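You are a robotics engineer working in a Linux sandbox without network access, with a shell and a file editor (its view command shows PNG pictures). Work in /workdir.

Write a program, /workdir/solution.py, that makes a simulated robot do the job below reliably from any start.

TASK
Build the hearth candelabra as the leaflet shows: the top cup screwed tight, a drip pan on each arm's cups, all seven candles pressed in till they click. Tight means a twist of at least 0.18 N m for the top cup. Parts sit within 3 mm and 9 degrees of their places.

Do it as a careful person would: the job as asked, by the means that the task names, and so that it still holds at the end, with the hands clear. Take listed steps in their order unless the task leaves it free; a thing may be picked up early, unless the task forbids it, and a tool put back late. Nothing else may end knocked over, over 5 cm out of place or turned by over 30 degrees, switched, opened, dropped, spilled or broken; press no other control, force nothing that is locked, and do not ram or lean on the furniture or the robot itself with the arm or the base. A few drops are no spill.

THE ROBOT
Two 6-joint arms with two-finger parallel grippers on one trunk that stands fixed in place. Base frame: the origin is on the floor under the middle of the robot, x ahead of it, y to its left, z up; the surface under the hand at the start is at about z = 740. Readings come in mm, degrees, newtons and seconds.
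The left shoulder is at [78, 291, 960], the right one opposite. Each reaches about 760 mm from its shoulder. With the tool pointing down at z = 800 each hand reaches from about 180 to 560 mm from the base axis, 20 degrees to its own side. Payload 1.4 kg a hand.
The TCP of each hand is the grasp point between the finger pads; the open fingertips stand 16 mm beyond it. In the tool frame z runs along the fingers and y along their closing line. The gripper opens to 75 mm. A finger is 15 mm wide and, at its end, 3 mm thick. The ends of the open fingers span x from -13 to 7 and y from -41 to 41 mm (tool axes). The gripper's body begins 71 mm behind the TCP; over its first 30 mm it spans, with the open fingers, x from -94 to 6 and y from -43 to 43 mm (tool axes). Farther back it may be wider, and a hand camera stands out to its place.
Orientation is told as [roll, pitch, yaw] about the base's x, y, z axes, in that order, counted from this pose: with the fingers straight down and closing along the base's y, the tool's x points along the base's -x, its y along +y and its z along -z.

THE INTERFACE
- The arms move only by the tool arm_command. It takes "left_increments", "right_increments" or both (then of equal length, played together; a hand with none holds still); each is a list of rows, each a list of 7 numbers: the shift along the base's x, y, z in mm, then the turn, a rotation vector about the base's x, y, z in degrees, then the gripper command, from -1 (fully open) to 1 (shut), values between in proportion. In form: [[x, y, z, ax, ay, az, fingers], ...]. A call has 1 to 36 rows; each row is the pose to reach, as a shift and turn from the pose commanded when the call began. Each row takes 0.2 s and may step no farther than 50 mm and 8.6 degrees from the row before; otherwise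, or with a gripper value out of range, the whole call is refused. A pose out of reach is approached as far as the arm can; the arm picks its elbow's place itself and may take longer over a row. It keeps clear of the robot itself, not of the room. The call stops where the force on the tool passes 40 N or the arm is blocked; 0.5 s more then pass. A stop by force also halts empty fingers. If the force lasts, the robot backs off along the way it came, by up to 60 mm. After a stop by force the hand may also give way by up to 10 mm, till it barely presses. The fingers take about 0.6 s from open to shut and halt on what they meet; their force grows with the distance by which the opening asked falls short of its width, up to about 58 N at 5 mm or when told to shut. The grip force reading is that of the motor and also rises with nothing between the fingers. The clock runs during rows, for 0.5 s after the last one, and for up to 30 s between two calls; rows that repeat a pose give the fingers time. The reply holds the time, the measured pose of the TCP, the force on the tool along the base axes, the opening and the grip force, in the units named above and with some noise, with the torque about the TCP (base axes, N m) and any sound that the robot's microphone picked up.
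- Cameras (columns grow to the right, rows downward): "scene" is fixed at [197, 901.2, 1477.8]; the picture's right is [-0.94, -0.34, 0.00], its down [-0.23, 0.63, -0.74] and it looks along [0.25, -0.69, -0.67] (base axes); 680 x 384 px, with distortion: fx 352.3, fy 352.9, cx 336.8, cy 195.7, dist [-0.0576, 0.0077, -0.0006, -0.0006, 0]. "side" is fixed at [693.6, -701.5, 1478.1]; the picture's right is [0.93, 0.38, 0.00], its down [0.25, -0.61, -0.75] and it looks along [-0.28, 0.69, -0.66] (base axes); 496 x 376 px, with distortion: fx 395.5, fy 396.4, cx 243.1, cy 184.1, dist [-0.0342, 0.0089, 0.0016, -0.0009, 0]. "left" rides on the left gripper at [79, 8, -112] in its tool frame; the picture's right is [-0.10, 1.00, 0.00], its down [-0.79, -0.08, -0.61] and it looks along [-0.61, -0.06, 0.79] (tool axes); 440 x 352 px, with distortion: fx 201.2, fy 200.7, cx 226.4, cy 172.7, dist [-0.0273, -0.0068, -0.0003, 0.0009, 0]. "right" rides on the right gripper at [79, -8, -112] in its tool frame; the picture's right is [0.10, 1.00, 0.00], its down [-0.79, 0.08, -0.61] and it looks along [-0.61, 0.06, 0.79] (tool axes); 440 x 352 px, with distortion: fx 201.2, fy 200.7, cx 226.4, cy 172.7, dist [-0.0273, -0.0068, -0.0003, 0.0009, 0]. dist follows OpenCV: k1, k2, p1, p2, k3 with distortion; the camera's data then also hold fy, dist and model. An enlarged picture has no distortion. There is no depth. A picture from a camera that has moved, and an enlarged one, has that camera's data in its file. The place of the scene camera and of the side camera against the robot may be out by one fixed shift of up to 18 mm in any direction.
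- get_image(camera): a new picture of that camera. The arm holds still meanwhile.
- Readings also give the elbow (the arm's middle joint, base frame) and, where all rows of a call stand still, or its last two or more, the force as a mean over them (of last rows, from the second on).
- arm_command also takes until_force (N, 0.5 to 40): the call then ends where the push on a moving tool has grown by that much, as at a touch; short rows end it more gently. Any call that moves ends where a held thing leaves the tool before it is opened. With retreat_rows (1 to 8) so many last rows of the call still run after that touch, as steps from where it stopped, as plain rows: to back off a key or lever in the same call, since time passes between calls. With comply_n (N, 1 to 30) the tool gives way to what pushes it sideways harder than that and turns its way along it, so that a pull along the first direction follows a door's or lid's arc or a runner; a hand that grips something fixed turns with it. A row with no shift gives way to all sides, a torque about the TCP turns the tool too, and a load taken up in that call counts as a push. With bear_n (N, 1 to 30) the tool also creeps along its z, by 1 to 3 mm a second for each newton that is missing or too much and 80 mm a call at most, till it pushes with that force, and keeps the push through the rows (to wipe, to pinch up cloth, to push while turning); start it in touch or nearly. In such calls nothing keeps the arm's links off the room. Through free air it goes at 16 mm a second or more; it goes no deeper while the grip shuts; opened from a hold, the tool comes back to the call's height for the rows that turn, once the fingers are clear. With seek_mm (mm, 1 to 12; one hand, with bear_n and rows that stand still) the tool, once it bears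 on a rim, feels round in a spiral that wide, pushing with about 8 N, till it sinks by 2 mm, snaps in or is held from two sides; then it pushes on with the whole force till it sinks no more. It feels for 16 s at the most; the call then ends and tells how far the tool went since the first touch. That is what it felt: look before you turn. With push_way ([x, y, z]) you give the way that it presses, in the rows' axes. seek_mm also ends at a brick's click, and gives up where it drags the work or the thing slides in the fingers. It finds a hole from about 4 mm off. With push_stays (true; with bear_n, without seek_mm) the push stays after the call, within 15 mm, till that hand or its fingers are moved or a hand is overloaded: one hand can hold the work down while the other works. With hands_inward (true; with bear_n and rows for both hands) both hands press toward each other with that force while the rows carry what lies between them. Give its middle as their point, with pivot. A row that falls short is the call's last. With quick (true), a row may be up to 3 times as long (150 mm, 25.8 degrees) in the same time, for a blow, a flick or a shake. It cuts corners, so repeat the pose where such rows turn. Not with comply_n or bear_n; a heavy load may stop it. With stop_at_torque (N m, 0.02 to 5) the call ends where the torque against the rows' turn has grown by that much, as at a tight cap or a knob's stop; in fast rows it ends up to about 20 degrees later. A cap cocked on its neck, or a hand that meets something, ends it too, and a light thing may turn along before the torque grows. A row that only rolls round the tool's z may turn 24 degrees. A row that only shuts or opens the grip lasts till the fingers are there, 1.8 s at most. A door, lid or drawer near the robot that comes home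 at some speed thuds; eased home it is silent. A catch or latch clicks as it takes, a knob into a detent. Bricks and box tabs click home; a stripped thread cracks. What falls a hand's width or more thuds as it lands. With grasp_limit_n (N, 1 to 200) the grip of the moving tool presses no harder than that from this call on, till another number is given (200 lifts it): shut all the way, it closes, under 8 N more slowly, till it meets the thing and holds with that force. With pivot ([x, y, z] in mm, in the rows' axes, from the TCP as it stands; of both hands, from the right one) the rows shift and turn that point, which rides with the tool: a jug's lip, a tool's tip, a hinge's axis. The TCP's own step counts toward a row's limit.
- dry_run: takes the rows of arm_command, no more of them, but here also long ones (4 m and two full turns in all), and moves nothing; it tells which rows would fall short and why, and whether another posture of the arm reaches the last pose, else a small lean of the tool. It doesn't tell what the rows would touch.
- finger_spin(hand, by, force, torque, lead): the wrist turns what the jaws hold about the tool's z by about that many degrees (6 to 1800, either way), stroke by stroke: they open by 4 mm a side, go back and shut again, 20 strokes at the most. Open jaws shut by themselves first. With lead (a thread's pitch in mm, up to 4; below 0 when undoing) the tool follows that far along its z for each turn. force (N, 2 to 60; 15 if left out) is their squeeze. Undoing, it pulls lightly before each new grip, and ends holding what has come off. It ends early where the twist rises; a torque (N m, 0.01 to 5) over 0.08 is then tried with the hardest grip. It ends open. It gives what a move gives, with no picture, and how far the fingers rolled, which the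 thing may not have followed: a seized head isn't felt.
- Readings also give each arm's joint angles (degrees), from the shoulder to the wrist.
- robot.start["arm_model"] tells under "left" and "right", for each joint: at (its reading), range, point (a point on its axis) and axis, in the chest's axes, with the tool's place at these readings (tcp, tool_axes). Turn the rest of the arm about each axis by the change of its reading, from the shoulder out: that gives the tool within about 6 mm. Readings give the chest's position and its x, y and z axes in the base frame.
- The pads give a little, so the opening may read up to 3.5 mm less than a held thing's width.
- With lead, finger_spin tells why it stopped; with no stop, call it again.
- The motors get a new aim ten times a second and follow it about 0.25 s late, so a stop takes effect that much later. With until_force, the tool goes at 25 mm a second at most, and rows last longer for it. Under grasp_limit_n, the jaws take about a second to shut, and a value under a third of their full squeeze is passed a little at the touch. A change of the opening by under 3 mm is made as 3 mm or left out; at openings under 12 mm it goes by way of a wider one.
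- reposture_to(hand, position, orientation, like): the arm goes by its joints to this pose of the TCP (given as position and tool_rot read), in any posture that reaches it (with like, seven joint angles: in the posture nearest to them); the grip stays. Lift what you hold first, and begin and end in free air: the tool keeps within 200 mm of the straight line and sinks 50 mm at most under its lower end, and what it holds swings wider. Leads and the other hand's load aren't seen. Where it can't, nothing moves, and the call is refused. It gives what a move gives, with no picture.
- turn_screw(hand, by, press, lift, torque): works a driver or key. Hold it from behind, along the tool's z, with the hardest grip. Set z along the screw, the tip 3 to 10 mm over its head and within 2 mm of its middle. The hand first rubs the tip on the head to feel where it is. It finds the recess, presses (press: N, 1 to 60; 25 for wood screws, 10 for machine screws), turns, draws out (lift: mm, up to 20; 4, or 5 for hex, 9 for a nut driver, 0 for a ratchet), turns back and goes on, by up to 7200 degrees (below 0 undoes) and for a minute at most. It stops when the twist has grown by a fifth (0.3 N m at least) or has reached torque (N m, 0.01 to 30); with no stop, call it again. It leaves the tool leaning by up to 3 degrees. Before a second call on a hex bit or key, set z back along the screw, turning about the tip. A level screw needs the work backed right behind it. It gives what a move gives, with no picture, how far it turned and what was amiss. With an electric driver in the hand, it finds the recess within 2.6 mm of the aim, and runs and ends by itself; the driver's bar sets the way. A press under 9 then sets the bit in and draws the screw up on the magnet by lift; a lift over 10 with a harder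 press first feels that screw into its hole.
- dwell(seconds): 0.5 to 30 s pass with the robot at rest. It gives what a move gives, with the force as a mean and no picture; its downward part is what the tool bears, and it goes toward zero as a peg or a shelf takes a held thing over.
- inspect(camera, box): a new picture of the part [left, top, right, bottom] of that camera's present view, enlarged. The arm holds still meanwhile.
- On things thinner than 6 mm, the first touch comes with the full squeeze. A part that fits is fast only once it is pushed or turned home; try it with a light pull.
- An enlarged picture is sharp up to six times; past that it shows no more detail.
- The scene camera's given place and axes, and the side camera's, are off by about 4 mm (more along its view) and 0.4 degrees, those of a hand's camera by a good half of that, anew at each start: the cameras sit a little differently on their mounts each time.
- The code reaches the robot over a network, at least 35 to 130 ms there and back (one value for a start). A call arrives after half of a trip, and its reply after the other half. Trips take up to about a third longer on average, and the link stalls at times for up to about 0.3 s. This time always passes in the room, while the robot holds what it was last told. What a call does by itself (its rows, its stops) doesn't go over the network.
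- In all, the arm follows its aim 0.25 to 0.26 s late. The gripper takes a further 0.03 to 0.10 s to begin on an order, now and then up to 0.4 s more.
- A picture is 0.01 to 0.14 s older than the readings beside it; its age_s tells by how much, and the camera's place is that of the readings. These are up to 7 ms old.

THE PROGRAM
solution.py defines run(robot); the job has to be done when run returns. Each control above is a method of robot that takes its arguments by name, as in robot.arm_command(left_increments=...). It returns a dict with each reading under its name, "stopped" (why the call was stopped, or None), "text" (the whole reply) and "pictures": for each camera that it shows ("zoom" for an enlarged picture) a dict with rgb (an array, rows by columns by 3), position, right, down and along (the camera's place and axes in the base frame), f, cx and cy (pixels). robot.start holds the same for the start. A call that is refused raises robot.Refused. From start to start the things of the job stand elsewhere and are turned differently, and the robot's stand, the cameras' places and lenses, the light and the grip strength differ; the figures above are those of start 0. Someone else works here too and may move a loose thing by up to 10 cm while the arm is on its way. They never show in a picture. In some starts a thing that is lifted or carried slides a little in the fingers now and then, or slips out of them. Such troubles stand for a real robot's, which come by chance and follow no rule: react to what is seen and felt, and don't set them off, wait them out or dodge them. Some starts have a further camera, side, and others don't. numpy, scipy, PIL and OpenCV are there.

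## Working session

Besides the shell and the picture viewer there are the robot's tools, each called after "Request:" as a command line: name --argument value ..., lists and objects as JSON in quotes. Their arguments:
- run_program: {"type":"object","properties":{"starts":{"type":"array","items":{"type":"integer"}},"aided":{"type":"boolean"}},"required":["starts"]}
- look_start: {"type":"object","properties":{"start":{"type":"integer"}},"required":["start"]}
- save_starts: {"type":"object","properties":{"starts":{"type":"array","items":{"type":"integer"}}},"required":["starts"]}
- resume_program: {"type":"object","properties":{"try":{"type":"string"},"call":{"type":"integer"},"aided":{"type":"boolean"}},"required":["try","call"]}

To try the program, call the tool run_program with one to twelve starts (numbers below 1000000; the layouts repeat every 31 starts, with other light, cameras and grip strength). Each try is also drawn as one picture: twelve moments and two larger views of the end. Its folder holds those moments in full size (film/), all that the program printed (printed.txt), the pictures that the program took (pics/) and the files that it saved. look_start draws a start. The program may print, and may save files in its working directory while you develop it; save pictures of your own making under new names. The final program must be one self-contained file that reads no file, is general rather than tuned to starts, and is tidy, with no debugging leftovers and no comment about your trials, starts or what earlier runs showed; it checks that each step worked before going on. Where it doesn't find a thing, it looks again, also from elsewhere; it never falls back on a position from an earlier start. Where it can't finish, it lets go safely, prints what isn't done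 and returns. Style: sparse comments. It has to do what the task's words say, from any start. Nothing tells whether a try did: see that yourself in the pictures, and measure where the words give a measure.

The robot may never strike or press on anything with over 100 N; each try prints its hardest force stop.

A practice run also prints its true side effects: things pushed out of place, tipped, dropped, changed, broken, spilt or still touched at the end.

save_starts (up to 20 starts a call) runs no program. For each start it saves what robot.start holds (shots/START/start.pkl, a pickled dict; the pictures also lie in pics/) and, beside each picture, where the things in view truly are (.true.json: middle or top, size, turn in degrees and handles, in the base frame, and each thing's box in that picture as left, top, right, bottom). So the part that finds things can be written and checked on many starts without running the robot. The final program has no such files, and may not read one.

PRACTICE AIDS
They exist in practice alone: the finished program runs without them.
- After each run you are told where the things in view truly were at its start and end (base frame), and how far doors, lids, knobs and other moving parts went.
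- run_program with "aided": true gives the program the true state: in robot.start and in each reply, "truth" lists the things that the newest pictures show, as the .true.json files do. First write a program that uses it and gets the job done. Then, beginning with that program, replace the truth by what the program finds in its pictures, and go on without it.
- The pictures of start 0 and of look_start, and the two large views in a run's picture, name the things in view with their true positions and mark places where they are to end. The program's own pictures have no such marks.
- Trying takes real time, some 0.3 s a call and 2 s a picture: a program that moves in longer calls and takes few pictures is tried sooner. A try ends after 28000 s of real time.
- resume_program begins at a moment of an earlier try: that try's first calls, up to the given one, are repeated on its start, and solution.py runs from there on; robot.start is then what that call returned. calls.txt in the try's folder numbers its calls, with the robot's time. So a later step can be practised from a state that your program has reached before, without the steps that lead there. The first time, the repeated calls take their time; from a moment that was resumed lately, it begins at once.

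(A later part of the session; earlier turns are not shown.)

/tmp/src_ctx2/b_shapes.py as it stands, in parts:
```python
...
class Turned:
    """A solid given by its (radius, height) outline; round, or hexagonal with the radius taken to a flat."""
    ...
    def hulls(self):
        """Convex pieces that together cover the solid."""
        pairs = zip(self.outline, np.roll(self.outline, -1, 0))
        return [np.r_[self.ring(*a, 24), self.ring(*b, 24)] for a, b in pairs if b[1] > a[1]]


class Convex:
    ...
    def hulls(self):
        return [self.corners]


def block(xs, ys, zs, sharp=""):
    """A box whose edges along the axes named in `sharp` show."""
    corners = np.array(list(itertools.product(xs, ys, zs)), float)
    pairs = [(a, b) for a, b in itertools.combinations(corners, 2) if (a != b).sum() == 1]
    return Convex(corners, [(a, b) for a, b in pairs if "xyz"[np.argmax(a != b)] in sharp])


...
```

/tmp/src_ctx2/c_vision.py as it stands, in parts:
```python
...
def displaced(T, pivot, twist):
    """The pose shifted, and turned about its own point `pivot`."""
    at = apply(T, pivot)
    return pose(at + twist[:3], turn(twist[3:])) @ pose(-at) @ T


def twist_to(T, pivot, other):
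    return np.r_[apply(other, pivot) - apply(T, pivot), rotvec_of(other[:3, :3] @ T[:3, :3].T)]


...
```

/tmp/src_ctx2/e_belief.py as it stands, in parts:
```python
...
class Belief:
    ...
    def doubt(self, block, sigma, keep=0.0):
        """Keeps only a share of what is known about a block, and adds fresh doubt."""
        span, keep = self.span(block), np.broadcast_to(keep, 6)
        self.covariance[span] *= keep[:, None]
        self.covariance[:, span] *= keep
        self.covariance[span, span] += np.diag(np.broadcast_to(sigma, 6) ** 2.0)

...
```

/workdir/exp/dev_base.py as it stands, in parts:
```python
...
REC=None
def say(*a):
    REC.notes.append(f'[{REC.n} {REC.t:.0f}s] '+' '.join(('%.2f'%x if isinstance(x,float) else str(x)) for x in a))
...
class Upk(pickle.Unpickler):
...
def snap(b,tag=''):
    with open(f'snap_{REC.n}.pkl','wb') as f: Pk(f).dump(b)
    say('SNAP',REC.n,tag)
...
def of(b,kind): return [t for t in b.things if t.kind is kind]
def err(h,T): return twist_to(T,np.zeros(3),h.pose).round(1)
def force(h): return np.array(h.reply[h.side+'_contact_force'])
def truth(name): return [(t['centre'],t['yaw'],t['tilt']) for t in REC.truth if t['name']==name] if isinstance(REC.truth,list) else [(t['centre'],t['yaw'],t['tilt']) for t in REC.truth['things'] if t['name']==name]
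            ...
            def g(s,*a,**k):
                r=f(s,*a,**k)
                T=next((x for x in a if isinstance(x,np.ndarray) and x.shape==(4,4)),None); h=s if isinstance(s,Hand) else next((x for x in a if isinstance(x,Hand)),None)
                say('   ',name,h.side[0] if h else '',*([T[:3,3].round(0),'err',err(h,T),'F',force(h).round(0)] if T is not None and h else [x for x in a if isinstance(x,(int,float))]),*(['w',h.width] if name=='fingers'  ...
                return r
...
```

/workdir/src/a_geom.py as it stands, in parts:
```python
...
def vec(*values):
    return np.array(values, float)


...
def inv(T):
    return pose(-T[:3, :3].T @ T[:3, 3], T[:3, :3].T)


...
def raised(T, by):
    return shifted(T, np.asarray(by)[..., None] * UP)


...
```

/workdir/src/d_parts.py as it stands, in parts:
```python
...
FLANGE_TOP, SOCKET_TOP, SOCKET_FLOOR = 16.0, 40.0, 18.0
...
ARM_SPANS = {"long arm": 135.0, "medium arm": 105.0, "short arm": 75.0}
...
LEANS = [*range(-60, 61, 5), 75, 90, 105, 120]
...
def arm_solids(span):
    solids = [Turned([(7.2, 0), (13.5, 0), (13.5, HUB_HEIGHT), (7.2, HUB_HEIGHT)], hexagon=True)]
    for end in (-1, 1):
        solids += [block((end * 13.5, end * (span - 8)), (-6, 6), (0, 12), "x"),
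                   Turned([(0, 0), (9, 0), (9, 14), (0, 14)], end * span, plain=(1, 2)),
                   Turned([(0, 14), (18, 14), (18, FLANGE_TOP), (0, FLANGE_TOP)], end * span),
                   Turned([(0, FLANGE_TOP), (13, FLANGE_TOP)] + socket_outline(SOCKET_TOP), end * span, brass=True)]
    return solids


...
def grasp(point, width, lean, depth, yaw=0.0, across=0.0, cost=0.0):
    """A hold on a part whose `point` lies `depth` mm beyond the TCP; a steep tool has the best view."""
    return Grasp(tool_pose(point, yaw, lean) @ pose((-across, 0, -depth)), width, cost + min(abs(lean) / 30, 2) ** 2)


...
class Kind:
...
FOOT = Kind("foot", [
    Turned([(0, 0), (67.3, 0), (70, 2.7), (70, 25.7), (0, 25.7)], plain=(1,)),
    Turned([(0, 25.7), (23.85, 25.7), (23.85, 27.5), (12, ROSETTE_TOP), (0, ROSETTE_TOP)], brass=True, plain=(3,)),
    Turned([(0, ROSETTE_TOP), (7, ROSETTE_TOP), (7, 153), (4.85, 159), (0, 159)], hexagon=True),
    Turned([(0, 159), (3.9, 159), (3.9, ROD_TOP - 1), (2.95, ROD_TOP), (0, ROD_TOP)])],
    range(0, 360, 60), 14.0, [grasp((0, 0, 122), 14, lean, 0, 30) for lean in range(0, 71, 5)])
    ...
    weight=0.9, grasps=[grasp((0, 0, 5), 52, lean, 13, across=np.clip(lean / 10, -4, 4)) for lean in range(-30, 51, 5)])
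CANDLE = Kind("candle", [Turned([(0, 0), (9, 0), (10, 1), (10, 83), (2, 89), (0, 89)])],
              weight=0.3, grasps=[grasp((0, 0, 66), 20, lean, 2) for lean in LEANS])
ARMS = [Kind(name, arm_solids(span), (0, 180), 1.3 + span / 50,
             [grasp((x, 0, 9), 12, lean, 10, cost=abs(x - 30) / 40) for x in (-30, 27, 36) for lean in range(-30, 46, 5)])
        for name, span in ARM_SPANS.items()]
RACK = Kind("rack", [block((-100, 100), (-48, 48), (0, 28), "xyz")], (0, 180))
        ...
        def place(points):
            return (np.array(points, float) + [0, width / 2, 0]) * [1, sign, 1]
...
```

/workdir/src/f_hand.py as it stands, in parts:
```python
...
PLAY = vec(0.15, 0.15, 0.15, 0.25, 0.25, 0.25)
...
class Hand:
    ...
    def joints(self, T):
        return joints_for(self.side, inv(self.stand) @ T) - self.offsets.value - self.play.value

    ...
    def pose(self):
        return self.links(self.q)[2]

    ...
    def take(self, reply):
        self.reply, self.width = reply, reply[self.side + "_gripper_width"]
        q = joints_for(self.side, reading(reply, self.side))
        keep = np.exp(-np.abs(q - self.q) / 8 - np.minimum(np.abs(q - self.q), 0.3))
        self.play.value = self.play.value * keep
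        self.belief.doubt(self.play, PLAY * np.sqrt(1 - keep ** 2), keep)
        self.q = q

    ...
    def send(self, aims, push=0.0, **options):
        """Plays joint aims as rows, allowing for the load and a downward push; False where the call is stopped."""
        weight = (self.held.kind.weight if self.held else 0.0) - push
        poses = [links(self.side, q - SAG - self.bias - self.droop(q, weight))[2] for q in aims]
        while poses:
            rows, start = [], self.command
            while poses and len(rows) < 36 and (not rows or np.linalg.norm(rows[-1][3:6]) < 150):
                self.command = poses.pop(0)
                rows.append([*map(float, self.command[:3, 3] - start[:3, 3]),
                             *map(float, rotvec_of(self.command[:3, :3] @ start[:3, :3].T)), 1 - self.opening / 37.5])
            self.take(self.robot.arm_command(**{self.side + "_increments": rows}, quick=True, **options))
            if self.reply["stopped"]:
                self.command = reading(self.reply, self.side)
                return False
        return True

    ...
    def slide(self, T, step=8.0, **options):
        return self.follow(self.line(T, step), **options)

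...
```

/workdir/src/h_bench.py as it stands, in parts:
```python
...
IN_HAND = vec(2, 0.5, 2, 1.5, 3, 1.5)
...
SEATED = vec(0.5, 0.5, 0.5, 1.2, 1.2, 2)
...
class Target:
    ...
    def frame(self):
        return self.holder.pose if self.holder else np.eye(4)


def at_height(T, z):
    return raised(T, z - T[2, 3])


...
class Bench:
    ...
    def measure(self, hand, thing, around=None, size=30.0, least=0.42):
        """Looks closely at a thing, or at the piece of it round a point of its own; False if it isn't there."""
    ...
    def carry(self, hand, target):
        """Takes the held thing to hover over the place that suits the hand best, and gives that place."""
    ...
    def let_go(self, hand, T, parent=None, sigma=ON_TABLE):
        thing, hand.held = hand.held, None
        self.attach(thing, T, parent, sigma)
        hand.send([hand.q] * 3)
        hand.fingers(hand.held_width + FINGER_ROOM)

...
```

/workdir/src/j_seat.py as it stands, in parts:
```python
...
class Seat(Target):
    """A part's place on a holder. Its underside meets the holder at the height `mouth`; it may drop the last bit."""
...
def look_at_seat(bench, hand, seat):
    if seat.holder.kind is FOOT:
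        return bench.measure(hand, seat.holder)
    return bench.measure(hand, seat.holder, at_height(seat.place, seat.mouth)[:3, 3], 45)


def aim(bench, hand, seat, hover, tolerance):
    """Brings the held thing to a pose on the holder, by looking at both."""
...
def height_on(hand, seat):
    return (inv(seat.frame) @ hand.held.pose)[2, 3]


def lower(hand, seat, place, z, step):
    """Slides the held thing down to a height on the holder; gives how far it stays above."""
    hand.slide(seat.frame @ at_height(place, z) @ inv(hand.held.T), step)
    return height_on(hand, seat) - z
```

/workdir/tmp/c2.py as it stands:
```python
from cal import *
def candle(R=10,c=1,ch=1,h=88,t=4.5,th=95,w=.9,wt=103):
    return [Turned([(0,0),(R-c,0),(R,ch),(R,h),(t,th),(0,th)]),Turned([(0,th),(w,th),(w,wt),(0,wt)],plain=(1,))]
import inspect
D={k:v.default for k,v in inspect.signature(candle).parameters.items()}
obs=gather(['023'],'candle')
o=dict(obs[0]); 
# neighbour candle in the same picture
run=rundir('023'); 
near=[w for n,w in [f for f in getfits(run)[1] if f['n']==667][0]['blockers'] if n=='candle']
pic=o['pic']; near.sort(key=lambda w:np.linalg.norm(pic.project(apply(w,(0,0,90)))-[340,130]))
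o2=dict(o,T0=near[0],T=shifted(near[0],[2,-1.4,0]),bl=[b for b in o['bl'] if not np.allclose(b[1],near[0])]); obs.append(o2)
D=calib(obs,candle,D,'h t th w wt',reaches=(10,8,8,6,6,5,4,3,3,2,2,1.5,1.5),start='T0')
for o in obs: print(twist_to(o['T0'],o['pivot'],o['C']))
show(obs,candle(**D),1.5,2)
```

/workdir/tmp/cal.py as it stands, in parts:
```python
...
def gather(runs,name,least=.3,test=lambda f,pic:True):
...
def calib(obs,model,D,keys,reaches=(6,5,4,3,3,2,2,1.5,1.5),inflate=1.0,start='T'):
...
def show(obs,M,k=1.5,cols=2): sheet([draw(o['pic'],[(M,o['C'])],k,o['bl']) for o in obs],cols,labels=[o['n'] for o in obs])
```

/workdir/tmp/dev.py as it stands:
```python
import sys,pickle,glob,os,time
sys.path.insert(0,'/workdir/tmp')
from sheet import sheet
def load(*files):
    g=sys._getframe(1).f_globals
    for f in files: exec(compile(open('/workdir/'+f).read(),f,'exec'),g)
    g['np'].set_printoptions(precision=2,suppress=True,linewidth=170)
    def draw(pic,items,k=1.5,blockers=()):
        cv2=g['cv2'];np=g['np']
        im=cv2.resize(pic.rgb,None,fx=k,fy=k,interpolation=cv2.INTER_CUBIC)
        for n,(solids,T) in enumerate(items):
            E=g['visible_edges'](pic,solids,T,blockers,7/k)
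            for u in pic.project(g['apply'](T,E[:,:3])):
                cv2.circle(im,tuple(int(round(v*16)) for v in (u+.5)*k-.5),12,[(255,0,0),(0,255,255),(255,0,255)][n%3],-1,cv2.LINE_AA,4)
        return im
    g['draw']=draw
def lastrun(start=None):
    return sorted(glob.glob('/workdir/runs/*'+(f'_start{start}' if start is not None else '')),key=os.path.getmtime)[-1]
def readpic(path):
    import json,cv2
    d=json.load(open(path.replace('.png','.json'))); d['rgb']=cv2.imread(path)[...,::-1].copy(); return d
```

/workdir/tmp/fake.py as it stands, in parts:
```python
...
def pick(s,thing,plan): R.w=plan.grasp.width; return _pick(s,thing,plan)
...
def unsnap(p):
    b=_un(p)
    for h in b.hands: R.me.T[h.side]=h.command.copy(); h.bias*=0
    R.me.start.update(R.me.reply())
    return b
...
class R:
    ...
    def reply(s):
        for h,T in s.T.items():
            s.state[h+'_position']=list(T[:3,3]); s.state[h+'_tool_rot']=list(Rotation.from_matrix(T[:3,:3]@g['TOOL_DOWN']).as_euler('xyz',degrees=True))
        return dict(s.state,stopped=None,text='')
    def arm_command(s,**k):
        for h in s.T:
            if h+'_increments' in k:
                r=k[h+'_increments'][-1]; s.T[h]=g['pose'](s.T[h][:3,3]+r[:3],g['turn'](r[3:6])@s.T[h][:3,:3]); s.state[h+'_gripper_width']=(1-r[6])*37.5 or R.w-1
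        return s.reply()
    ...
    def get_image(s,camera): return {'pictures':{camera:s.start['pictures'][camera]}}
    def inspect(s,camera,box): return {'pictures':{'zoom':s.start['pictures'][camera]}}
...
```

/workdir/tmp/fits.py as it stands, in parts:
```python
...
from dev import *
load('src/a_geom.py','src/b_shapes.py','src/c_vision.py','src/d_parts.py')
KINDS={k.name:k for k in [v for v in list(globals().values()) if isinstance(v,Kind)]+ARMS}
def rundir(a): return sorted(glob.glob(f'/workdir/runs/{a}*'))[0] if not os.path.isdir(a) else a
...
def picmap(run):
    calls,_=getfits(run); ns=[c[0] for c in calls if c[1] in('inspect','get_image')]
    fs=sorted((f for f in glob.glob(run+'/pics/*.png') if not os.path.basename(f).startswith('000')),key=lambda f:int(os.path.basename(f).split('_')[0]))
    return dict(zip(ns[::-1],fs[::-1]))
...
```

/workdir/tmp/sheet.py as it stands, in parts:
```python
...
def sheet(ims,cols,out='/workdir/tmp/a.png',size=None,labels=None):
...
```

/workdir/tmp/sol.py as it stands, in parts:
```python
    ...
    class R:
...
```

View /workdir/tmp/a.png

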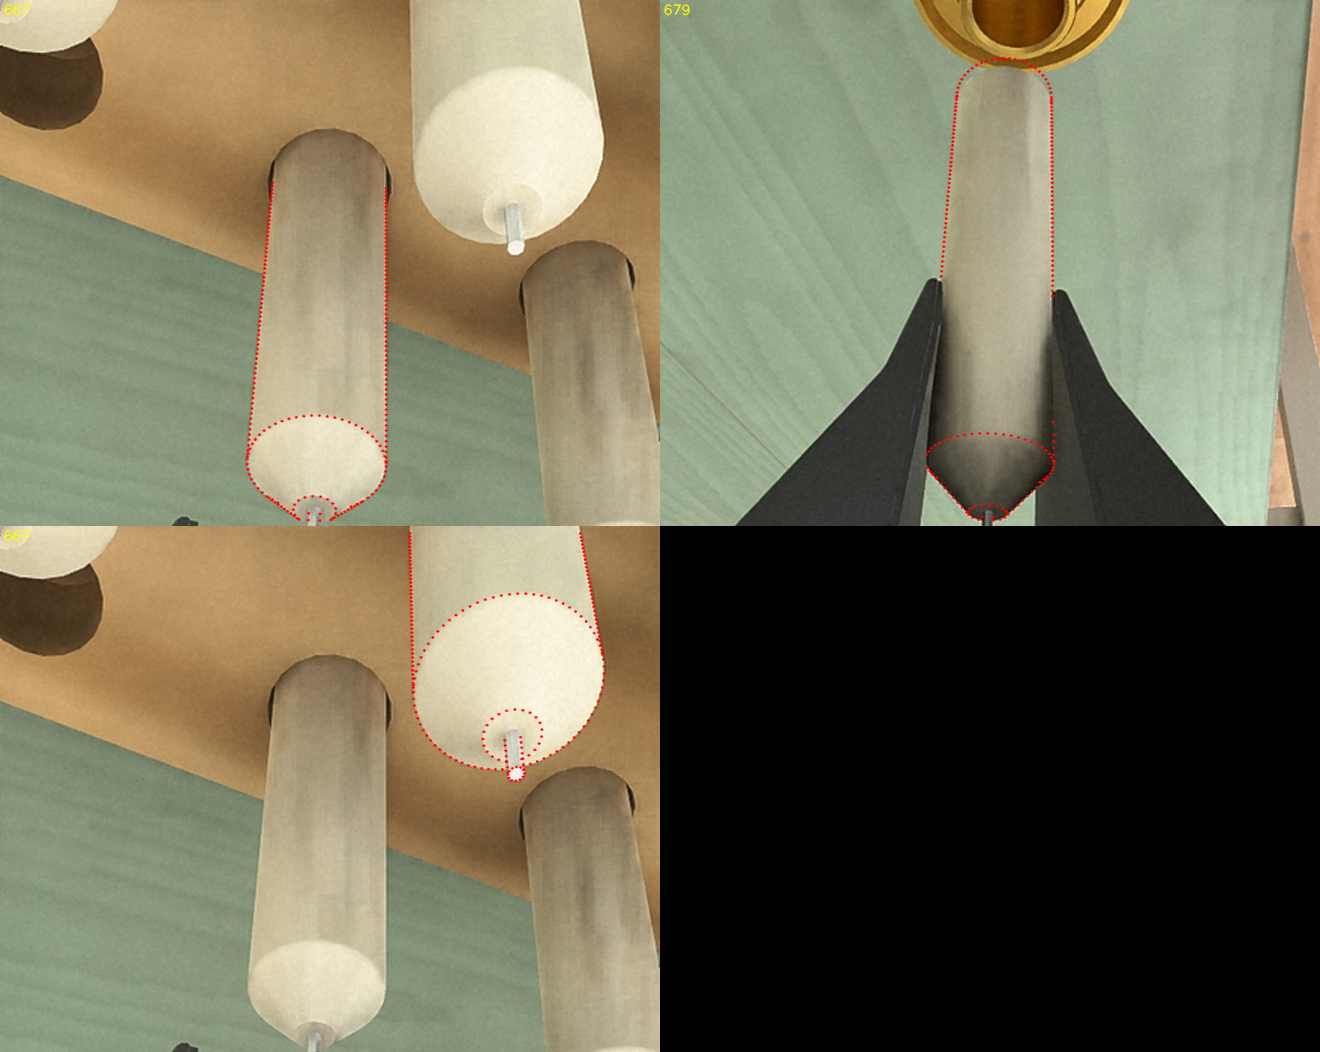

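```bash
cd /workdir && sed -i 's/R=10,c=1,ch=1,h=88,t=4.5,th=95,w=.9,wt=103/R=10,c=2.2,ch=4,h=88,t=3,th=96,w=.8,wt=102/; s/h t th w wt/c ch R h/' tmp/c2.py && cd tmp && python3 c2.py && python3 - <<'E'
import sys; sys.path.insert(0,'/workdir/tmp')
from fits import *
run=rundir('023'); m=picmap(run)
ims=[cv2.resize(cv2.imread(m[n])[...,::-1],None,fx=1.5,fy=1.5,interpolation=cv2.INTER_CUBIC) for n in (680,694)]
sheet(ims,2,out='/workdir/tmp/b.png') if 'out' in sheet.__code__.co_varnames else print(sheet.__code__.co_varnames)
E
```

```text
c=2.64(0.58) ch=3.89(0.79) R=9.91(0.06) h=87.82(0.12) support [0.87 0.7  0.79]
along view [-0.4  0.2  0.1]
[ 1.08 -1.71  0.93  0.06 -0.33 -0.11]
[ 0.18  0.23 -0.05  0.31  0.06  0.  ]
[ 1.97 -1.72  0.27  0.01 -0.18 -0.1 ]
```

View /workdir/tmp/b.png

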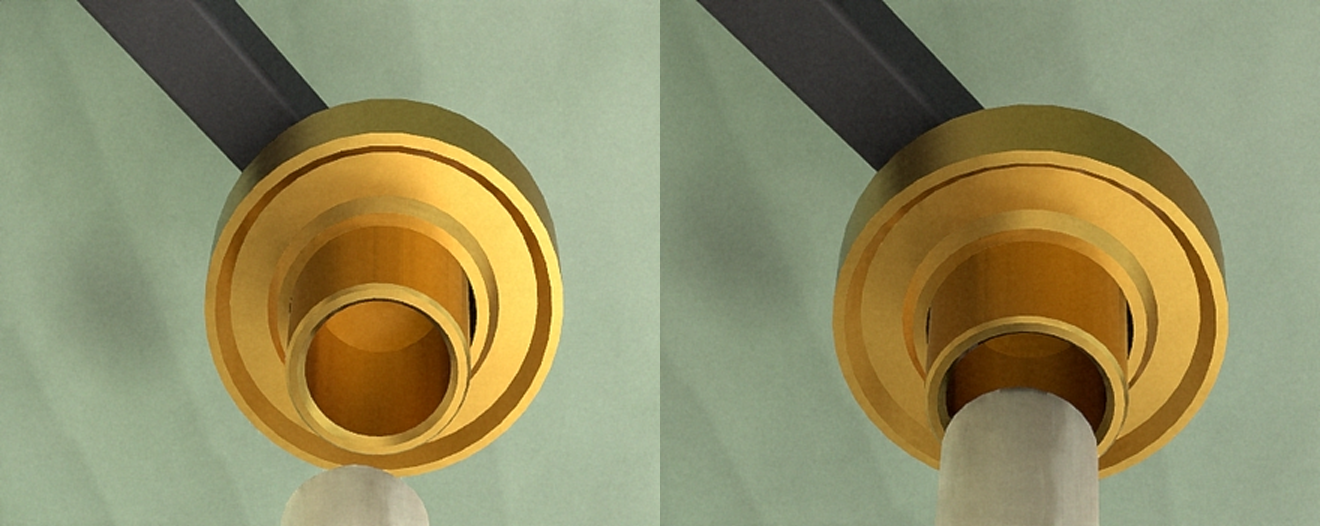

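```bash
cd /workdir && cat > tmp/c3.py <<'E'
from cal import *
def arm(fl=18,ri=10.25,ci=1,ro=13,top=40):
    S=arm_solids(135)
    for i in (4,8):
        x=S[i].x; S[i]=Turned([(0,16),(ro,16),(ro,top-.5),(ro-.5,top),(ri+ci,top),(ri,top-ci),(ri,fl),(0,fl)],x)
    return S
import inspect
D={k:v.default for k,v in inspect.signature(arm).parameters.items()}
obs=gather(['023'],'long arm'); print([o['n'] for o in obs])
for fl in (16,18,20,22):
    D['fl']=fl; E=calib(obs,arm,D,'fl ri ci',reaches=(4,3,3,2,2,1.5,1.5),start='T')
show([o for o in obs if o['n'] in(680,694)],arm(**E),1.5,2)
E
cd tmp && python3 c3.py
```

```text
[507, 509, 512, 533, 535, 538, 541, 680, 682, 685, 688, 691, 694]
fl=15.65(0.14) ri=10.24(0.01) ci=1.03(0.01) support [0.76 0.75 0.81 0.75 0.75 0.77 0.76 0.74 0.75 0.75 0.73 0.73 0.73]
along view [-0.2  0.3 -0.2 -0.3  0.1 -0.  -0.  -2.  -1.1 -0.  -0.2 -0.1 -0.1]
fl=18.04(0.07) ri=10.24(0.01) ci=1.03(0.01) support [0.76 0.77 0.82 0.74 0.74 0.82 0.81 0.78 0.78 0.76 0.75 0.75 0.75]
along view [-0.2  0.3 -0.2 -0.3  0.2  0.1  0.1 -1.9 -1.1 -0.  -0.2 -0.2 -0. ]
fl=19.84(0.13) ri=10.24(0.01) ci=1.03(0.01) support [0.76 0.74 0.8  0.75 0.72 0.76 0.74 0.74 0.74 0.73 0.71 0.71 0.71]
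along view [-0.2  0.3 -0.2 -0.3  0.1 -0.  -0.  -1.9 -1.1 -0.  -0.2 -0.1 -0. ]
fl=22.11(0.12) ri=10.24(0.01) ci=1.03(0.01) support [0.76 0.74 0.78 0.74 0.72 0.75 0.74 0.74 0.75 0.74 0.7  0.71 0.72]
along view [-0.2  0.3 -0.2 -0.3  0.2 -0.  -0.  -2.  -1.1 -0.  -0.2 -0.1 -0.1]
```

View /workdir/tmp/a.png

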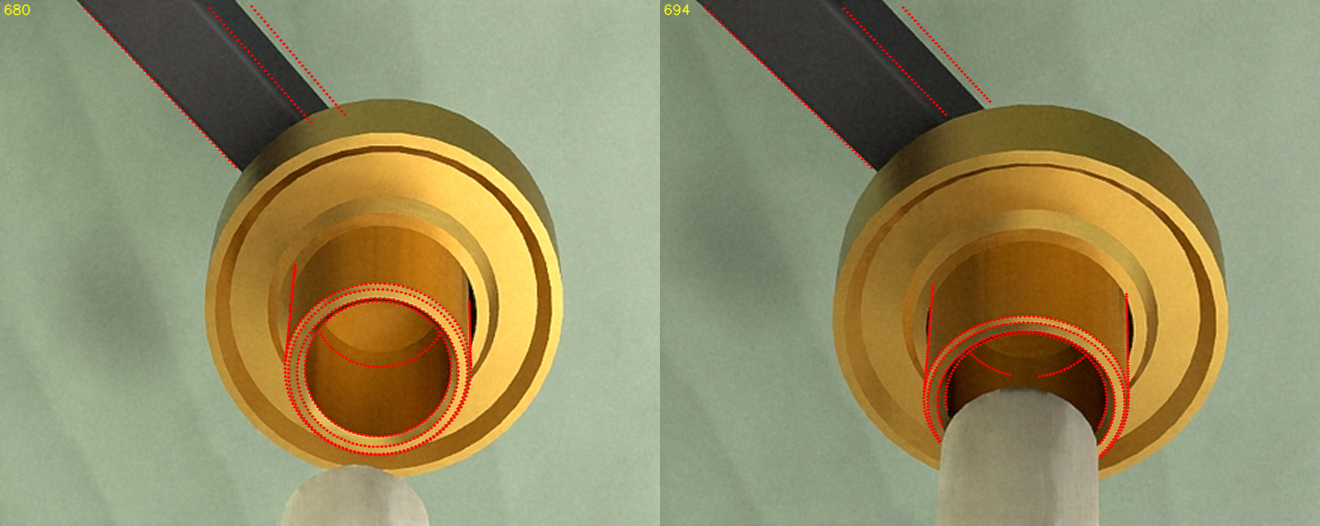

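```bash
cd /workdir && cat > tmp/c3.py <<'E'
from cal import *
import inspect
for name,span in ARM_SPANS.items():
    def arm(hw=5.3,z0=0,z1=12):
        S=arm_solids(span)
        for i,end in ((1,-1),(5,1)):
            S[i]=block((end*13.5,end*(span-8)),(-hw,hw),(z0,z1),"x")
        return S
    D={k:v.default for k,v in inspect.signature(arm).parameters.items()}
    obs=gather(['015','018','023'],name,.5); print([o['n'] for o in obs])
    E=calib(obs,arm,D,'hw z0 z1',reaches=(6,5,4,3,3,2,2,1.5,1.5),start='T')
    if span==135: show(obs[:1]+obs[-6:-5]+obs[-1:]+obs[3:4],arm(**E),1.5,2)
E
cd tmp && python3 c3.py
```

```text
[169, 177, 185, 194, 507, 509, 512, 533, 535, 538, 541, 680, 682, 685, 688, 691, 694]
hw=5.65(0.02) z0=1.61(0.13) z1=12.30(0.11) support [0.8  0.78 0.86 0.66 0.75 0.78 0.82 0.77 0.74 0.82 0.8  0.84 0.85 0.84 0.84 0.84 0.84]
along view [ 0.9  0.4 -0.1  0.5 -0.   0.3 -0.2 -0.3  0.2  0.1  0.  -1.9 -1.1 -0.1 -0.2 -0.2 -0. ]
[221, 229, 237, 252, 561, 563, 566, 569, 589, 591, 594, 597, 600, 603]
hw=5.65(0.02) z0=1.44(0.08) z1=11.99(0.07) support [0.81 0.76 0.82 0.73 0.77 0.73 0.68 0.73 0.8  0.77 0.8  0.72 0.8  0.79]
along view [ 1.  -0.4 -0.2  0.3 -1.2 -0.6 -0.5 -0.4  0.  -0.1 -0.4 -0.5 -0.5 -0.2]
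[287, 296, 312, 624, 626, 629, 632, 653, 655, 658]
hw=5.97(0.02) z0=1.69(0.48) z1=11.23(0.26) support [0.8  0.83 0.8  0.82 0.84 0.85 0.83 0.7  0.71 0.73]
along view [ 4.6 -0.2  0.5  0.4 -0.5 -0.3  0.   0.1 -0.1 -0. ]
```

```bash
cd /workdir && python3 - <<'E'
import re
p='src/d_parts.py'; s=open(p).read()
s=s.replace('(-6, 6), (0, 12), "x")','(-5.65, 5.65), (1.5, 12.2), "x")')
s=s.replace('''[Turned([(0, 0), (9, 0), (10, 1), (10, 83), (2, 89), (0, 89)])],
              weight=0.3, grasps=[grasp((0, 0, 66), 20, lean, 2) for lean in LEANS])''','''[Turned([(0, 0), (7.5, 0), (10, 4), (10, 88), (3, 96), (0, 96)])],
              weight=0.3, grasps=[grasp((0, 0, 70), 20, lean, 2) for lean in LEANS])''')
open(p,'w').write(s)
p='src/f_hand.py'; s=open(p).read()
old=s[s.index('        while poses:\n'):s.index('            if self.reply["stopped"]:')]
new='''        while poses:
            rows, start, last = [], self.command, self.command
            while poses and len(rows) < 36 and (not rows or np.linalg.norm(rows[-1][3:6]) < 150):
                step = twist_to(last, np.zeros(3), poses[0])
                excess = max(np.linalg.norm(step[:3]) / 100, np.linalg.norm(step[3:]) / 20)
                last = displaced(last, np.zeros(3), step / excess) if excess > 1 else poses.pop(0)
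                rows.append([*map(float, twist_to(start, np.zeros(3), last)), 1 - self.opening / 37.5])
            self.take(self.robot.arm_command(**{self.side + "_increments": rows}, quick=True, **options))
            self.command = last
'''
s=s.replace(old,new); open(p,'w').write(s)
E
cat > exp/e16.py <<'E'
import re
def extra(r): return [l for l in r['text'].split('\n') if not re.match(r'(left|right|chest|t:)',l)],[(k,r[k]) for k in r if not re.match(r'(left|right|chest|t$|text|truth|pictures|stopped)',k)]
def tr(name,P):
    c=[t for t in (REC.truth if isinstance(REC.truth,list) else REC.truth['things']) if t['name']==name]
    return min(((t['centre'],t['tilt']) for t in c),key=lambda t:np.linalg.norm(t[0]-P)) if c else None
def best(b,kind,seat):
    ps=[(b.plan(t,seat),t) for t in of(b,kind) if t.parent is None or t.parent.kind is RACK]
    return max((p for p in ps if p[0]),key=lambda p:p[0].merit)
def main(robot):
    b=unsnap('/workdir/runs/023_start0/snap_664.pkl'); L,R=b.hands
    foot=of(b,FOOT)[0]
    socks=[(of(b,k)[0],e*ARM_SPANS[k.name]) for k in ARMS for e in(-1,1)]
    for arm,x in socks[5:6]:
        seat=Seat(CANDLE,arm,pose((x,0,SOCKET_FLOOR)),SOCKET_TOP)
        plan,c=best(b,CANDLE,seat); hand=plan.hand; say('CANDLE',arm.kind.name,x,hand.side,plan.merit,plan.grasp.cost)
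        b.pick(c,plan); place=b.carry(hand,seat)
        b.belief.doubt(arm,vec(.2,.2,.3,.3,.3,1),1); b.measure(hand,c); look_at_seat(b,hand,seat)
        aim(b,hand,seat,at_height(place,seat.mouth+6),1.0); snap(b)
        s=lower(hand,seat,place,seat.mouth-12,1.5); say('short',s); snap(b)
        if s>8: return
        for F in range(0,30,4):
            q=hand.joints(seat.frame@place@inv(c.T)); hand.send([q]*3,push=F); n=extra(hand.reply); f=force(hand); e=err(hand,seat.frame@place@inv(c.T)); h0=height_on(hand,seat)
            b.belief.doubt(c,IN_HAND*.5,1); b.belief.doubt(hand.play,PLAY*2,1); b.measure(hand,c); look_at_seat(b,hand,seat); robot.get_image(camera='side')
            say('push',F,'h',h0,'seen',twist_to(seat.frame@place,np.zeros(3),c.pose),'F',f,'err',e,n,tr('dinner candle',c.middle),tr('drip pan',c.pose[:3,3]))
        hand.send([q]*3); b.let_go(hand,seat.frame@place,arm,SEATED*3); hand.slide(raised(hand.pose,50)); b.measure(hand,c); say('seated',c.T[:3,3],tr('dinner candle',c.middle),tr('candelabra foot',foot.middle))
    snap(b)
E
./build.sh src/[a-k]*.py exp/dev_base.py exp/e16.py && python3 tmp/fake.py && tail -3 /tmp/fake/notes.txt | cut -c1-300
```

```text
calls 695 real 0 cpu 0
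[695 0s]     slide r [ 319.  -23. 1028.] err [-0. -0. -0. -0. -0.  0.] F [ 0.  0. -1.]
[695 0s] seated [75.  0. 18.] None None
[695 0s] SNAP 695 
```

Request:
resume_program --try "runs/023_start0" --call 664 --aided true

```text
start 0: the program ran to its end; ended at 1714 s after 59 calls; force stops 0; side effects: none; picture: runs/024_start0/film.png
truly, at the start (base frame, mm): candelabra foot middle [483.0, 116.0, 827.0], turned 91.0 degrees; brass sleeve middle [242.0, 247.0, 754.0], turned 20.0 degrees; long iron arm middle [515.0, 433.0, 760.0], turned 0.0 degrees; brass sleeve middle [450.0, 263.0, 754.0], turned 71.0 degrees; medium iron arm middle [473.0, 339.0, 760.0], turned 1.0 degrees; brass sleeve middle [359.0, 53.0, 754.0], turned 158.0 degrees; short iron arm middle [344.0, 578.0, 760.0], turned 23.0 degrees; drip pan middle [281.0, 10.0, 745.0], turned 154.0 degrees; drip pan middle [430.0, -53.0, 745.0], turned 163.0 degrees; drip pan middle [343.0, -252.0, 745.0], turned 151.0 degrees; drip pan middle [391.0, 239.0, 745.0], turned 92.0 degrees; drip pan middle [356.0, -400.0, 745.0], turned 13.0 degrees; drip pan middle [542.0, -8.0, 745.0], turned -50.0 degrees; top cup middle [325.0, 203.0, 756.0], turned -78.0 degrees; dinner candle middle [490.0, -135.0, 794.0], turned -94.0 degrees; dinner candle middle [486.0, -187.0, 794.0], turned -94.0 degrees
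truly, at the end (base frame, mm): candelabra foot middle [354.0, 42.0, 827.0], turned 60.0 degrees; brass sleeve middle [354.0, 42.0, 790.0], turned 48.0 degrees; long iron arm middle [354.0, 42.0, 824.0], turned -60.0 degrees; brass sleeve middle [354.0, 41.0, 832.0], turned 36.0 degrees; medium iron arm middle [353.0, 42.0, 866.0], turned -1.0 degrees; brass sleeve middle [354.0, 42.0, 874.0], turned 138.0 degrees; short iron arm middle [354.0, 42.0, 908.0], turned -121.0 degrees; drip pan middle [422.0, -74.0, 825.0], turned 166.0 degrees; drip pan middle [249.0, 44.0, 867.0], turned -180.0 degrees; drip pan middle [392.0, 107.0, 909.0], turned -170.0 degrees; drip pan middle [285.0, 159.0, 825.0], turned -36.0 degrees; drip pan middle [458.0, 41.0, 867.0], turned 72.0 degrees; drip pan middle [315.0, -22.0, 909.0], turned 0.0 degrees; top cup middle [354.0, 42.0, 922.0], turned 151.0 degrees; dinner candle middle [490.0, -135.0, 794.0], turned -94.0 degrees; dinner candle middle [486.0, -187.0, 794.0], turned -94.0 degrees
calls 723 real 126 cpu 6
```

```bash
cd /workdir && cut -c1-260 runs/024_start0/notes.txt; python3 tmp/fits.py 024 candle
```

```text
[664 1630s] CANDLE short arm 75.00 right -0.42 0.11
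[666 1636s]     resync r
[666 1636s]     travel r [ 536. -243.  866.] err [ 3.9  1.   6.2  0.2 -1.4  0.1] F [-4. -0. -1.]
[667 1636s]   fit candle sup 0.87 n 190 d [ 2.2 -1.3 -0.   0.   0.   0. ] sd [2.2 2.1 1.5 1.2 1.3 2. ]
[668 1638s]     slide r [ 536. -244.  858.] err [ 0.   1.7  3.6  0.  -0.7  0.2] F [-4. -0. -1.]
[670 1646s]     settle r [ 536. -244.  858.] err [ 3.4  1.1  3.7  0.1 -0.7  0.1] F [ 3.  0. -1.]
[671 1650s]     slide r [ 536. -244.  818.] err [ 0.   0.3  4.3  0.1 -0.4 -0. ] F [-0.  1.  0.]
[673 1658s]     settle r [ 536. -244.  818.] err [-0.8 -0.4  0.  -0.   0.2 -0. ] F [ 0.  1. -0.]
[674 1660s]     fingers r 0 w 19.00
[675 1663s]     slide r [ 536. -244.  858.] err [-0.1  0.2 -5.5 -0.1  0.6 -0. ] F [ 4.  1. -0.]
[678 1673s]     resync r
[678 1673s]     travel r [ 319.  -24. 1014.] err [ 2.1 -2.  -2.5 -0.6  0.1 -0.8] F [ 1. -1. -1.]
[679 1673s]   fit candle sup 0.82 n 169 d [ 0.8  0.9  0.4  0.   0.1 -0. ] sd [2.4 2.5 2.  2.4 2.3 1.5]
[680 1673s]   fit short arm sup 0.83 n 258 d [-1.2 -0.2 -0.2 -0.1  0.3 -2.5] sd [2.  1.8 1.3 0.5 0.5 1.1]
[681 1678s]     settle r [ 316.  -24. 1005.] err [ 0.3 -1.9 -2.  -0.5  0.4 -0.2] F [-0. -0. -2.]
[682 1678s]   fit short arm sup 0.86 n 209 d [ 0.3 -0.6  0.2  0.   0.2 -0. ] sd [1.2 1.2 1.  0.3 0.3 0.4]
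[682 1678s]   aim [-0.67 -1.95 -2.19 -0.47  0.38 -0.21] [0.4  0.45 0.78 0.41 0.38 1.55]
[684 1686s]     settle r [ 316.  -24. 1005.] err [ 0.   0.1  1.5  0.2 -0.2 -0. ] F [0. 0. 0.]
[685 1686s]   fit short arm sup 0.85 n 229 d [ 0.3 -0.5 -0.4 -0.1  0.1 -0. ] sd [1.  1.1 1.  0.3 0.3 0.4]
[685 1686s]   aim [ 0.07  0.78  1.79  0.24 -0.27  0.02] [0.4  0.45 0.76 0.39 0.36 1.56]
[685 1686s] SNAP 685 
[686 1690s]     slide r [316. -24. 987.] err [-0.6 -0.6 -2.8 -0.3  0.2 -0. ] F [1. 1. 0.]
[686 1690s] short -2.82
[686 1690s] SNAP 686 
[688 1692s]   fit candle sup 0.82 n 125 d [-0. -0.  0.  0. -0. -0.] sd [1.3 1.3 1.1 1.2 1.2 1.7]
[689 1692s]   fit short arm sup 0.81 n 181 d [-0.1 -0.2 -0.1  0.1  0.2 -0.1] sd [3.2 3.3 2.5 0.7 0.6 0.7]
[690 1692s] push 0 h 19.15 seen [-0.68 -0.69  1.31 -0.36  0.11  0.05] F [2.1 2.8 2.6] err [-0.4 -0.5  1.2 -0.3  0.2 -0. ] ([], []) ([490.0, -135.0, 794.0], 0) ([315.0, -22.0, 909.0], 0)
[692 1694s]   fit candle sup 0.82 n 124 d [ 0.   0.1 -0.1 -0.1  0.1  0. ] sd [1.3 1.3 1.1 1.3 1.2 1.8]
[693 1694s]   fit short arm sup 0.75 n 181 d [-0.4 -0.1 -0.8 -0.   0.2 -0. ] sd [3.1 3.1 2.4 0.7 0.6 0.9]
[694 1694s] push 4 h 18.51 seen [-0.68 -0.67  1.18 -0.46  0.09  0.06] F [2.9 2.5 6.9] err [-0.8 -0.3  0.5 -0.4  0.2  0. ] ([], []) ([490.0, -135.0, 794.0], 0) ([315.0, -22.0, 909.0], 0)
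[696 1696s]   fit candle sup 0.80 n 124 d [ 0.  0. -0. -0. -0.  0.] sd [1.3 1.3 1.1 1.3 1.2 2. ]
[697 1696s]   fit short arm sup 0.77 n 192 d [ 0.1 -1.1 -0.9 -0.2  0.2 -0.1] sd [3.1 3.1 2.5 0.7 0.6 1. ]
[698 1696s] push 8 h 18.14 seen [-0.53 -0.56  0.9  -0.37  0.06  0.12] F [1.5 2.2 9.1] err [-0.2 -1.   0.2 -0.5  0.2  0. ] ([], []) ([490.0, -135.0, 794.0], 0) ([315.0, -22.0, 909.0], 0)
[700 1698s]   fit candle sup 0.79 n 126 d [ 0.   0.  -0.1 -0.1  0.1  0. ] sd [1.3 1.3 1.1 1.3 1.2 2.1]
[701 1698s]   fit short arm sup 0.76 n 179 d [ 0.3 -0.7 -0.9  0.1  0.2 -0.2] sd [3.1 3.2 2.5 0.7 0.6 1.1]
[702 1698s] push 12 h 17.99 seen [-0.53 -0.61  0.76 -0.33  0.04  0.13] F [ 1.9  3.1 14.5] err [-0.1 -0.9 -0.  -0.3  0.2 -0. ] ([], []) ([490.0, -135.0, 794.0], 0) ([315.0, -22.0, 909.0], 0)
[703 1700s] SOUND ['heard: snap']
[704 1700s]   fit candle sup 0.80 n 121 d [-0.1 -0.1  0.1 -0.   0.  -0. ] sd [1.3 1.3 1.1 1.3 1.2 2.3]
[705 1700s]   fit short arm sup 0.74 n 196 d [-0.3  0.  -1.2  0.   0.2 -0.1] sd [3.1 3.1 2.5 0.7 0.6 1.2]
[706 1700s] push 16 h 16.93 seen [-0.37 -0.64  0.05 -0.42  0.01  0.15] F [ 2.7  2.5 17.6] err [-0.4 -0.1 -1.1 -0.5  0.2  0.1] (['heard: snap'], [('heard', 'snap')]) ([490.0, -135.0, 794.0], 0) ([315.0, -22.0, 909.0], 0)
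[708 1702s]   fit candle sup 0.80 n 118 d [-0.1 -0.1  0.1  0.1 -0.  -0. ] sd [1.3 1.3 1.1 1.3 1.2 2.4]
[709 1702s]   fit short arm sup 0.75 n 191 d [-0.8 -0.8 -1.6 -0.2  0.3 -0. ] sd [3.1 3.1 2.5 0.7 0.6 1.3]
[710 1702s] push 20 h 16.56 seen [-0.3  -0.55  0.15 -0.25 -0.16  0.15] F [ 0.8  1.2 20.4] err [-1.  -0.7 -1.4 -0.6  0.1  0.1] ([], []) ([490.0, -135.0, 794.0], 0) ([315.0, -22.0, 909.0], 0)
[712 1704s]   fit candle sup 0.79 n 115 d [ 0.   0.  -0.  -0.1  0.  -0. ] sd [1.3 1.3 1.1 1.3 1.2 2.5]
[713 1704s]   fit short arm sup 0.73 n 184 d [-1.3 -1.3 -3.1 -0.4  0.4 -0. ] sd [3.1 3.1 2.5 0.7 0.6 1.4]
[714 1704s] push 24 h 15.25 seen [-0.26 -0.49  0.03 -0.28 -0.2   0.19] F [ 0.2 -0.2 23.4] err [-1.4 -1.1 -2.7 -0.7  0.2  0.2] ([], []) ([490.0, -135.0, 794.0], 0) ([315.0, -22.0, 909.0], 0)
[716 1706s]   fit candle sup 0.79 n 119 d [ 0.   0.  -0.1 -0.   0.   0. ] sd [1.3 1.3 1.1 1.3 1.2 2.6]
[717 1706s]   fit short arm sup 0.72 n 186 d [-0.2 -1.  -3.3 -0.2  0.4 -0.1] sd [3.1 3.1 2.5 0.7 0.6 1.4]
[718 1706s] push 28 h 14.86 seen [-0.24 -0.43 -0.17 -0.25 -0.05  0.14] F [ 0.6  1.9 28.8] err [-0.3 -0.9 -3.1 -0.6  0.3  0.1] ([], []) ([490.0, -135.0, 794.0], 0) ([315.0, -22.0, 909.0], 0)
[721 1711s]     fingers r 36.00 w 36.00
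[722 1714s]     slide r [ 317.  -23. 1032.] err [-0.7 -1.4  0.6  0.   0.  -0. ] F [-1.  0.  0.]
[723 1714s]   fit candle sup 0.85 n 188 d [ 0.  -1.   1.8 -0.1 -0.2 -0. ] sd [3.6 3.7 2.  3.6 3.6 6.1]
[723 1714s] seated [75.39  0.43 18.97] ([490.0, -135.0, 794.0], 0) ([354.0, 42.0, 827.0], 0)
[723 1714s] SNAP 723 
```

View /workdir/tmp/a.png

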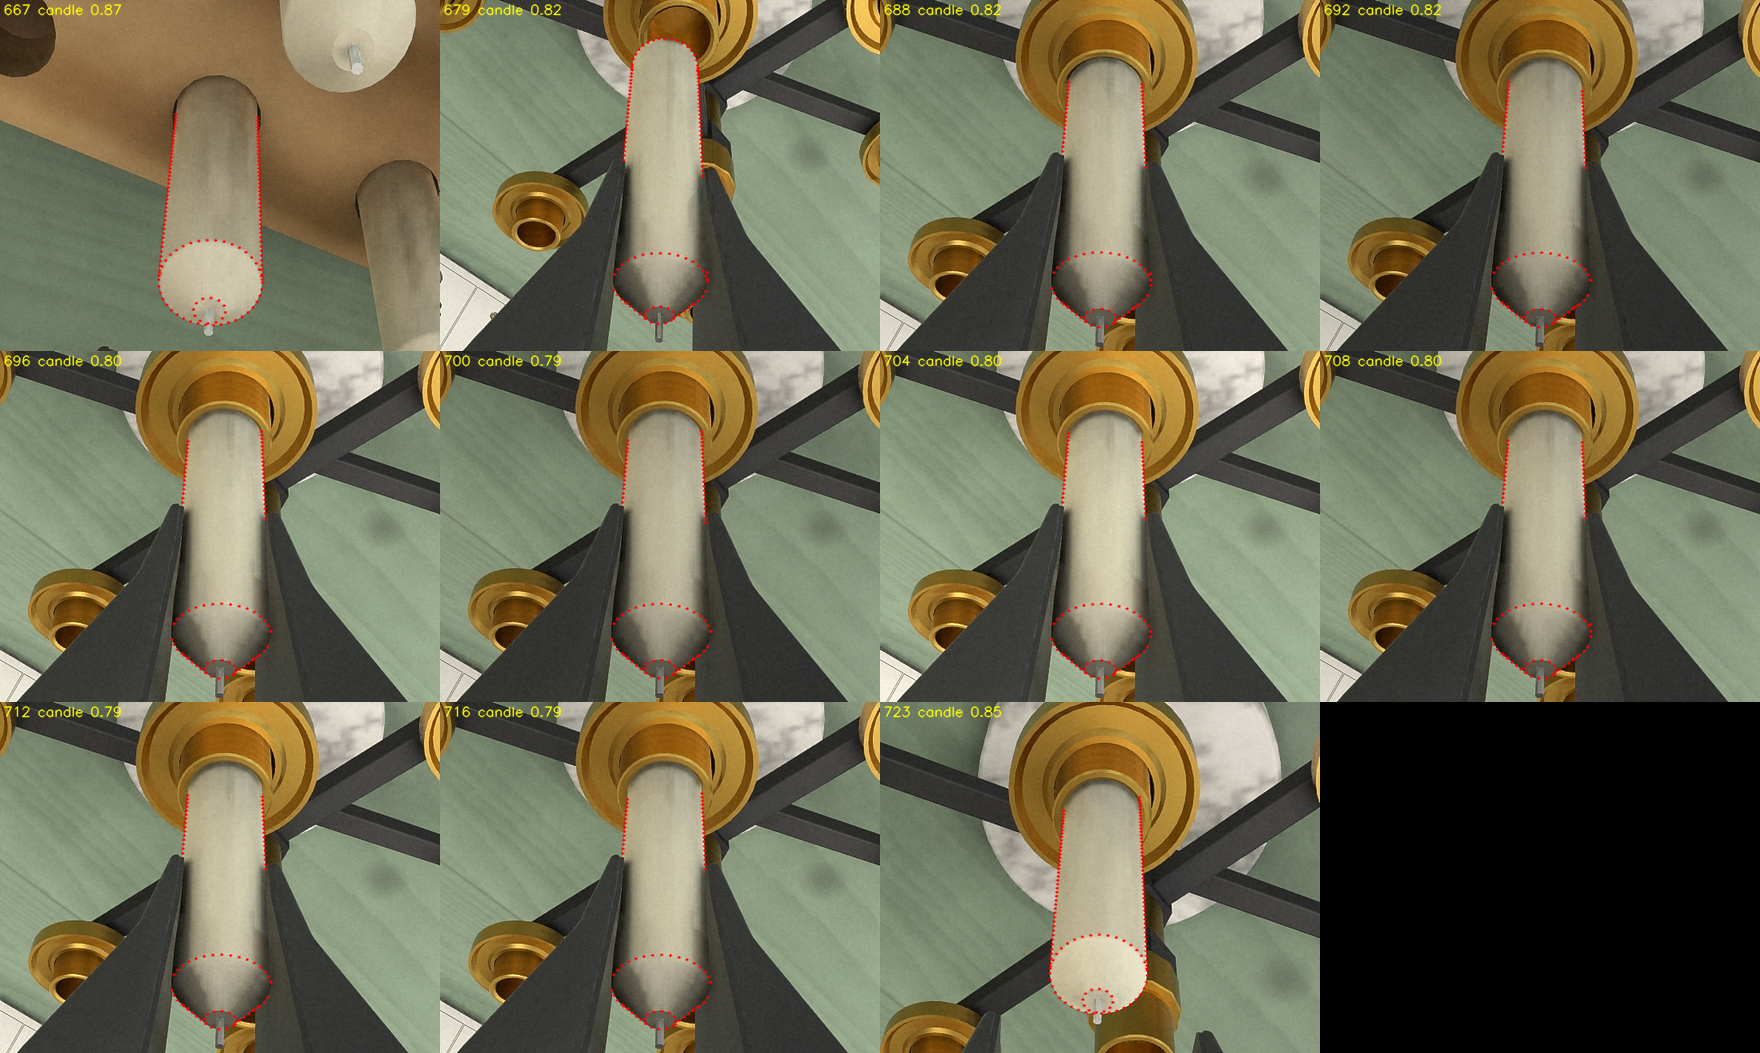

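```bash
cd /workdir
cat tmp/sol.py; cat > tmp/lay.py <<'E'
import sys; sys.path.insert(0,'/workdir/tmp')
import numpy as np, cv2
def plan_view(g,things,label='',k=.27,extra=()):
    W,H=int(1400*k),int(640*k); im=np.full((H,W,3),235,np.uint8)
    px=lambda P:np.c_[(800-P[:,1])*k,(780-P[:,0])*k]
    for s in g['SIDE']:
        c=px(g['shoulder'](s)[None])[0]
        for r in (425,):cv2.circle(im,tuple(int(v) for v in c),int(r*k),(200,200,255),1)
    col={'foot':(150,150,150),'rack':(190,140,80),'candle':(255,255,255),'top cup':(255,0,0),'sleeve':(0,130,0),'drip pan':(230,180,0)}
    for t,ghost in [(t,0) for t in things]+[(t,1) for t in extra]:
        for s in t.kind.solids:
            P=np.concatenate(s.hulls()); h=cv2.convexHull((px(g['apply'](t.pose,P))*16).astype(np.int32))
            if ghost: cv2.polylines(im,[h],True,(255,0,255),1,cv2.LINE_AA,4)
            else: cv2.fillConvexPoly(im,h,col.get(t.kind.name,(30,30,30)),cv2.LINE_AA,4)
    cv2.drawMarker(im,tuple(int(v) for v in px(np.array([[350,0]]))[0]),(0,0,255),cv2.MARKER_CROSS,8)
    cv2.putText(im,str(label),(3,12),0,.4,(0,0,0),1); cv2.rectangle(im,(0,0),(W-1,H-1),(0,0,0),1)
    return im
def grid(ims,cols,out='/workdir/tmp/a.png'):
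    ims=list(ims)+[ims[0]*0]*(-len(ims)%cols)
    cv2.imwrite(out,np.vstack([np.hstack(ims[i:i+cols]) for i in range(0,len(ims),cols)])[...,::-1])
if __name__=='__main__':
    import fake; g=fake.g; ims=[]
    for n in range(31):
        b=g['Bench'](fake.R(n)); g['from_truth'](b,n); ims.append(plan_view(g,b.things,n))
    grid(ims,4)
E
python3 tmp/lay.py
```

```text
"""loads the dev build as globals"""
import sys,pickle
def loadsol(G,path='/workdir/solution.py'):
    exec(compile(open(path).read(),'solution.py','exec'),G)
    class R:
        Refused=Exception; start=pickle.load(open('/workdir/shots/0/start.pkl','rb'))
    G['REC']=G['Rec'](R())
```

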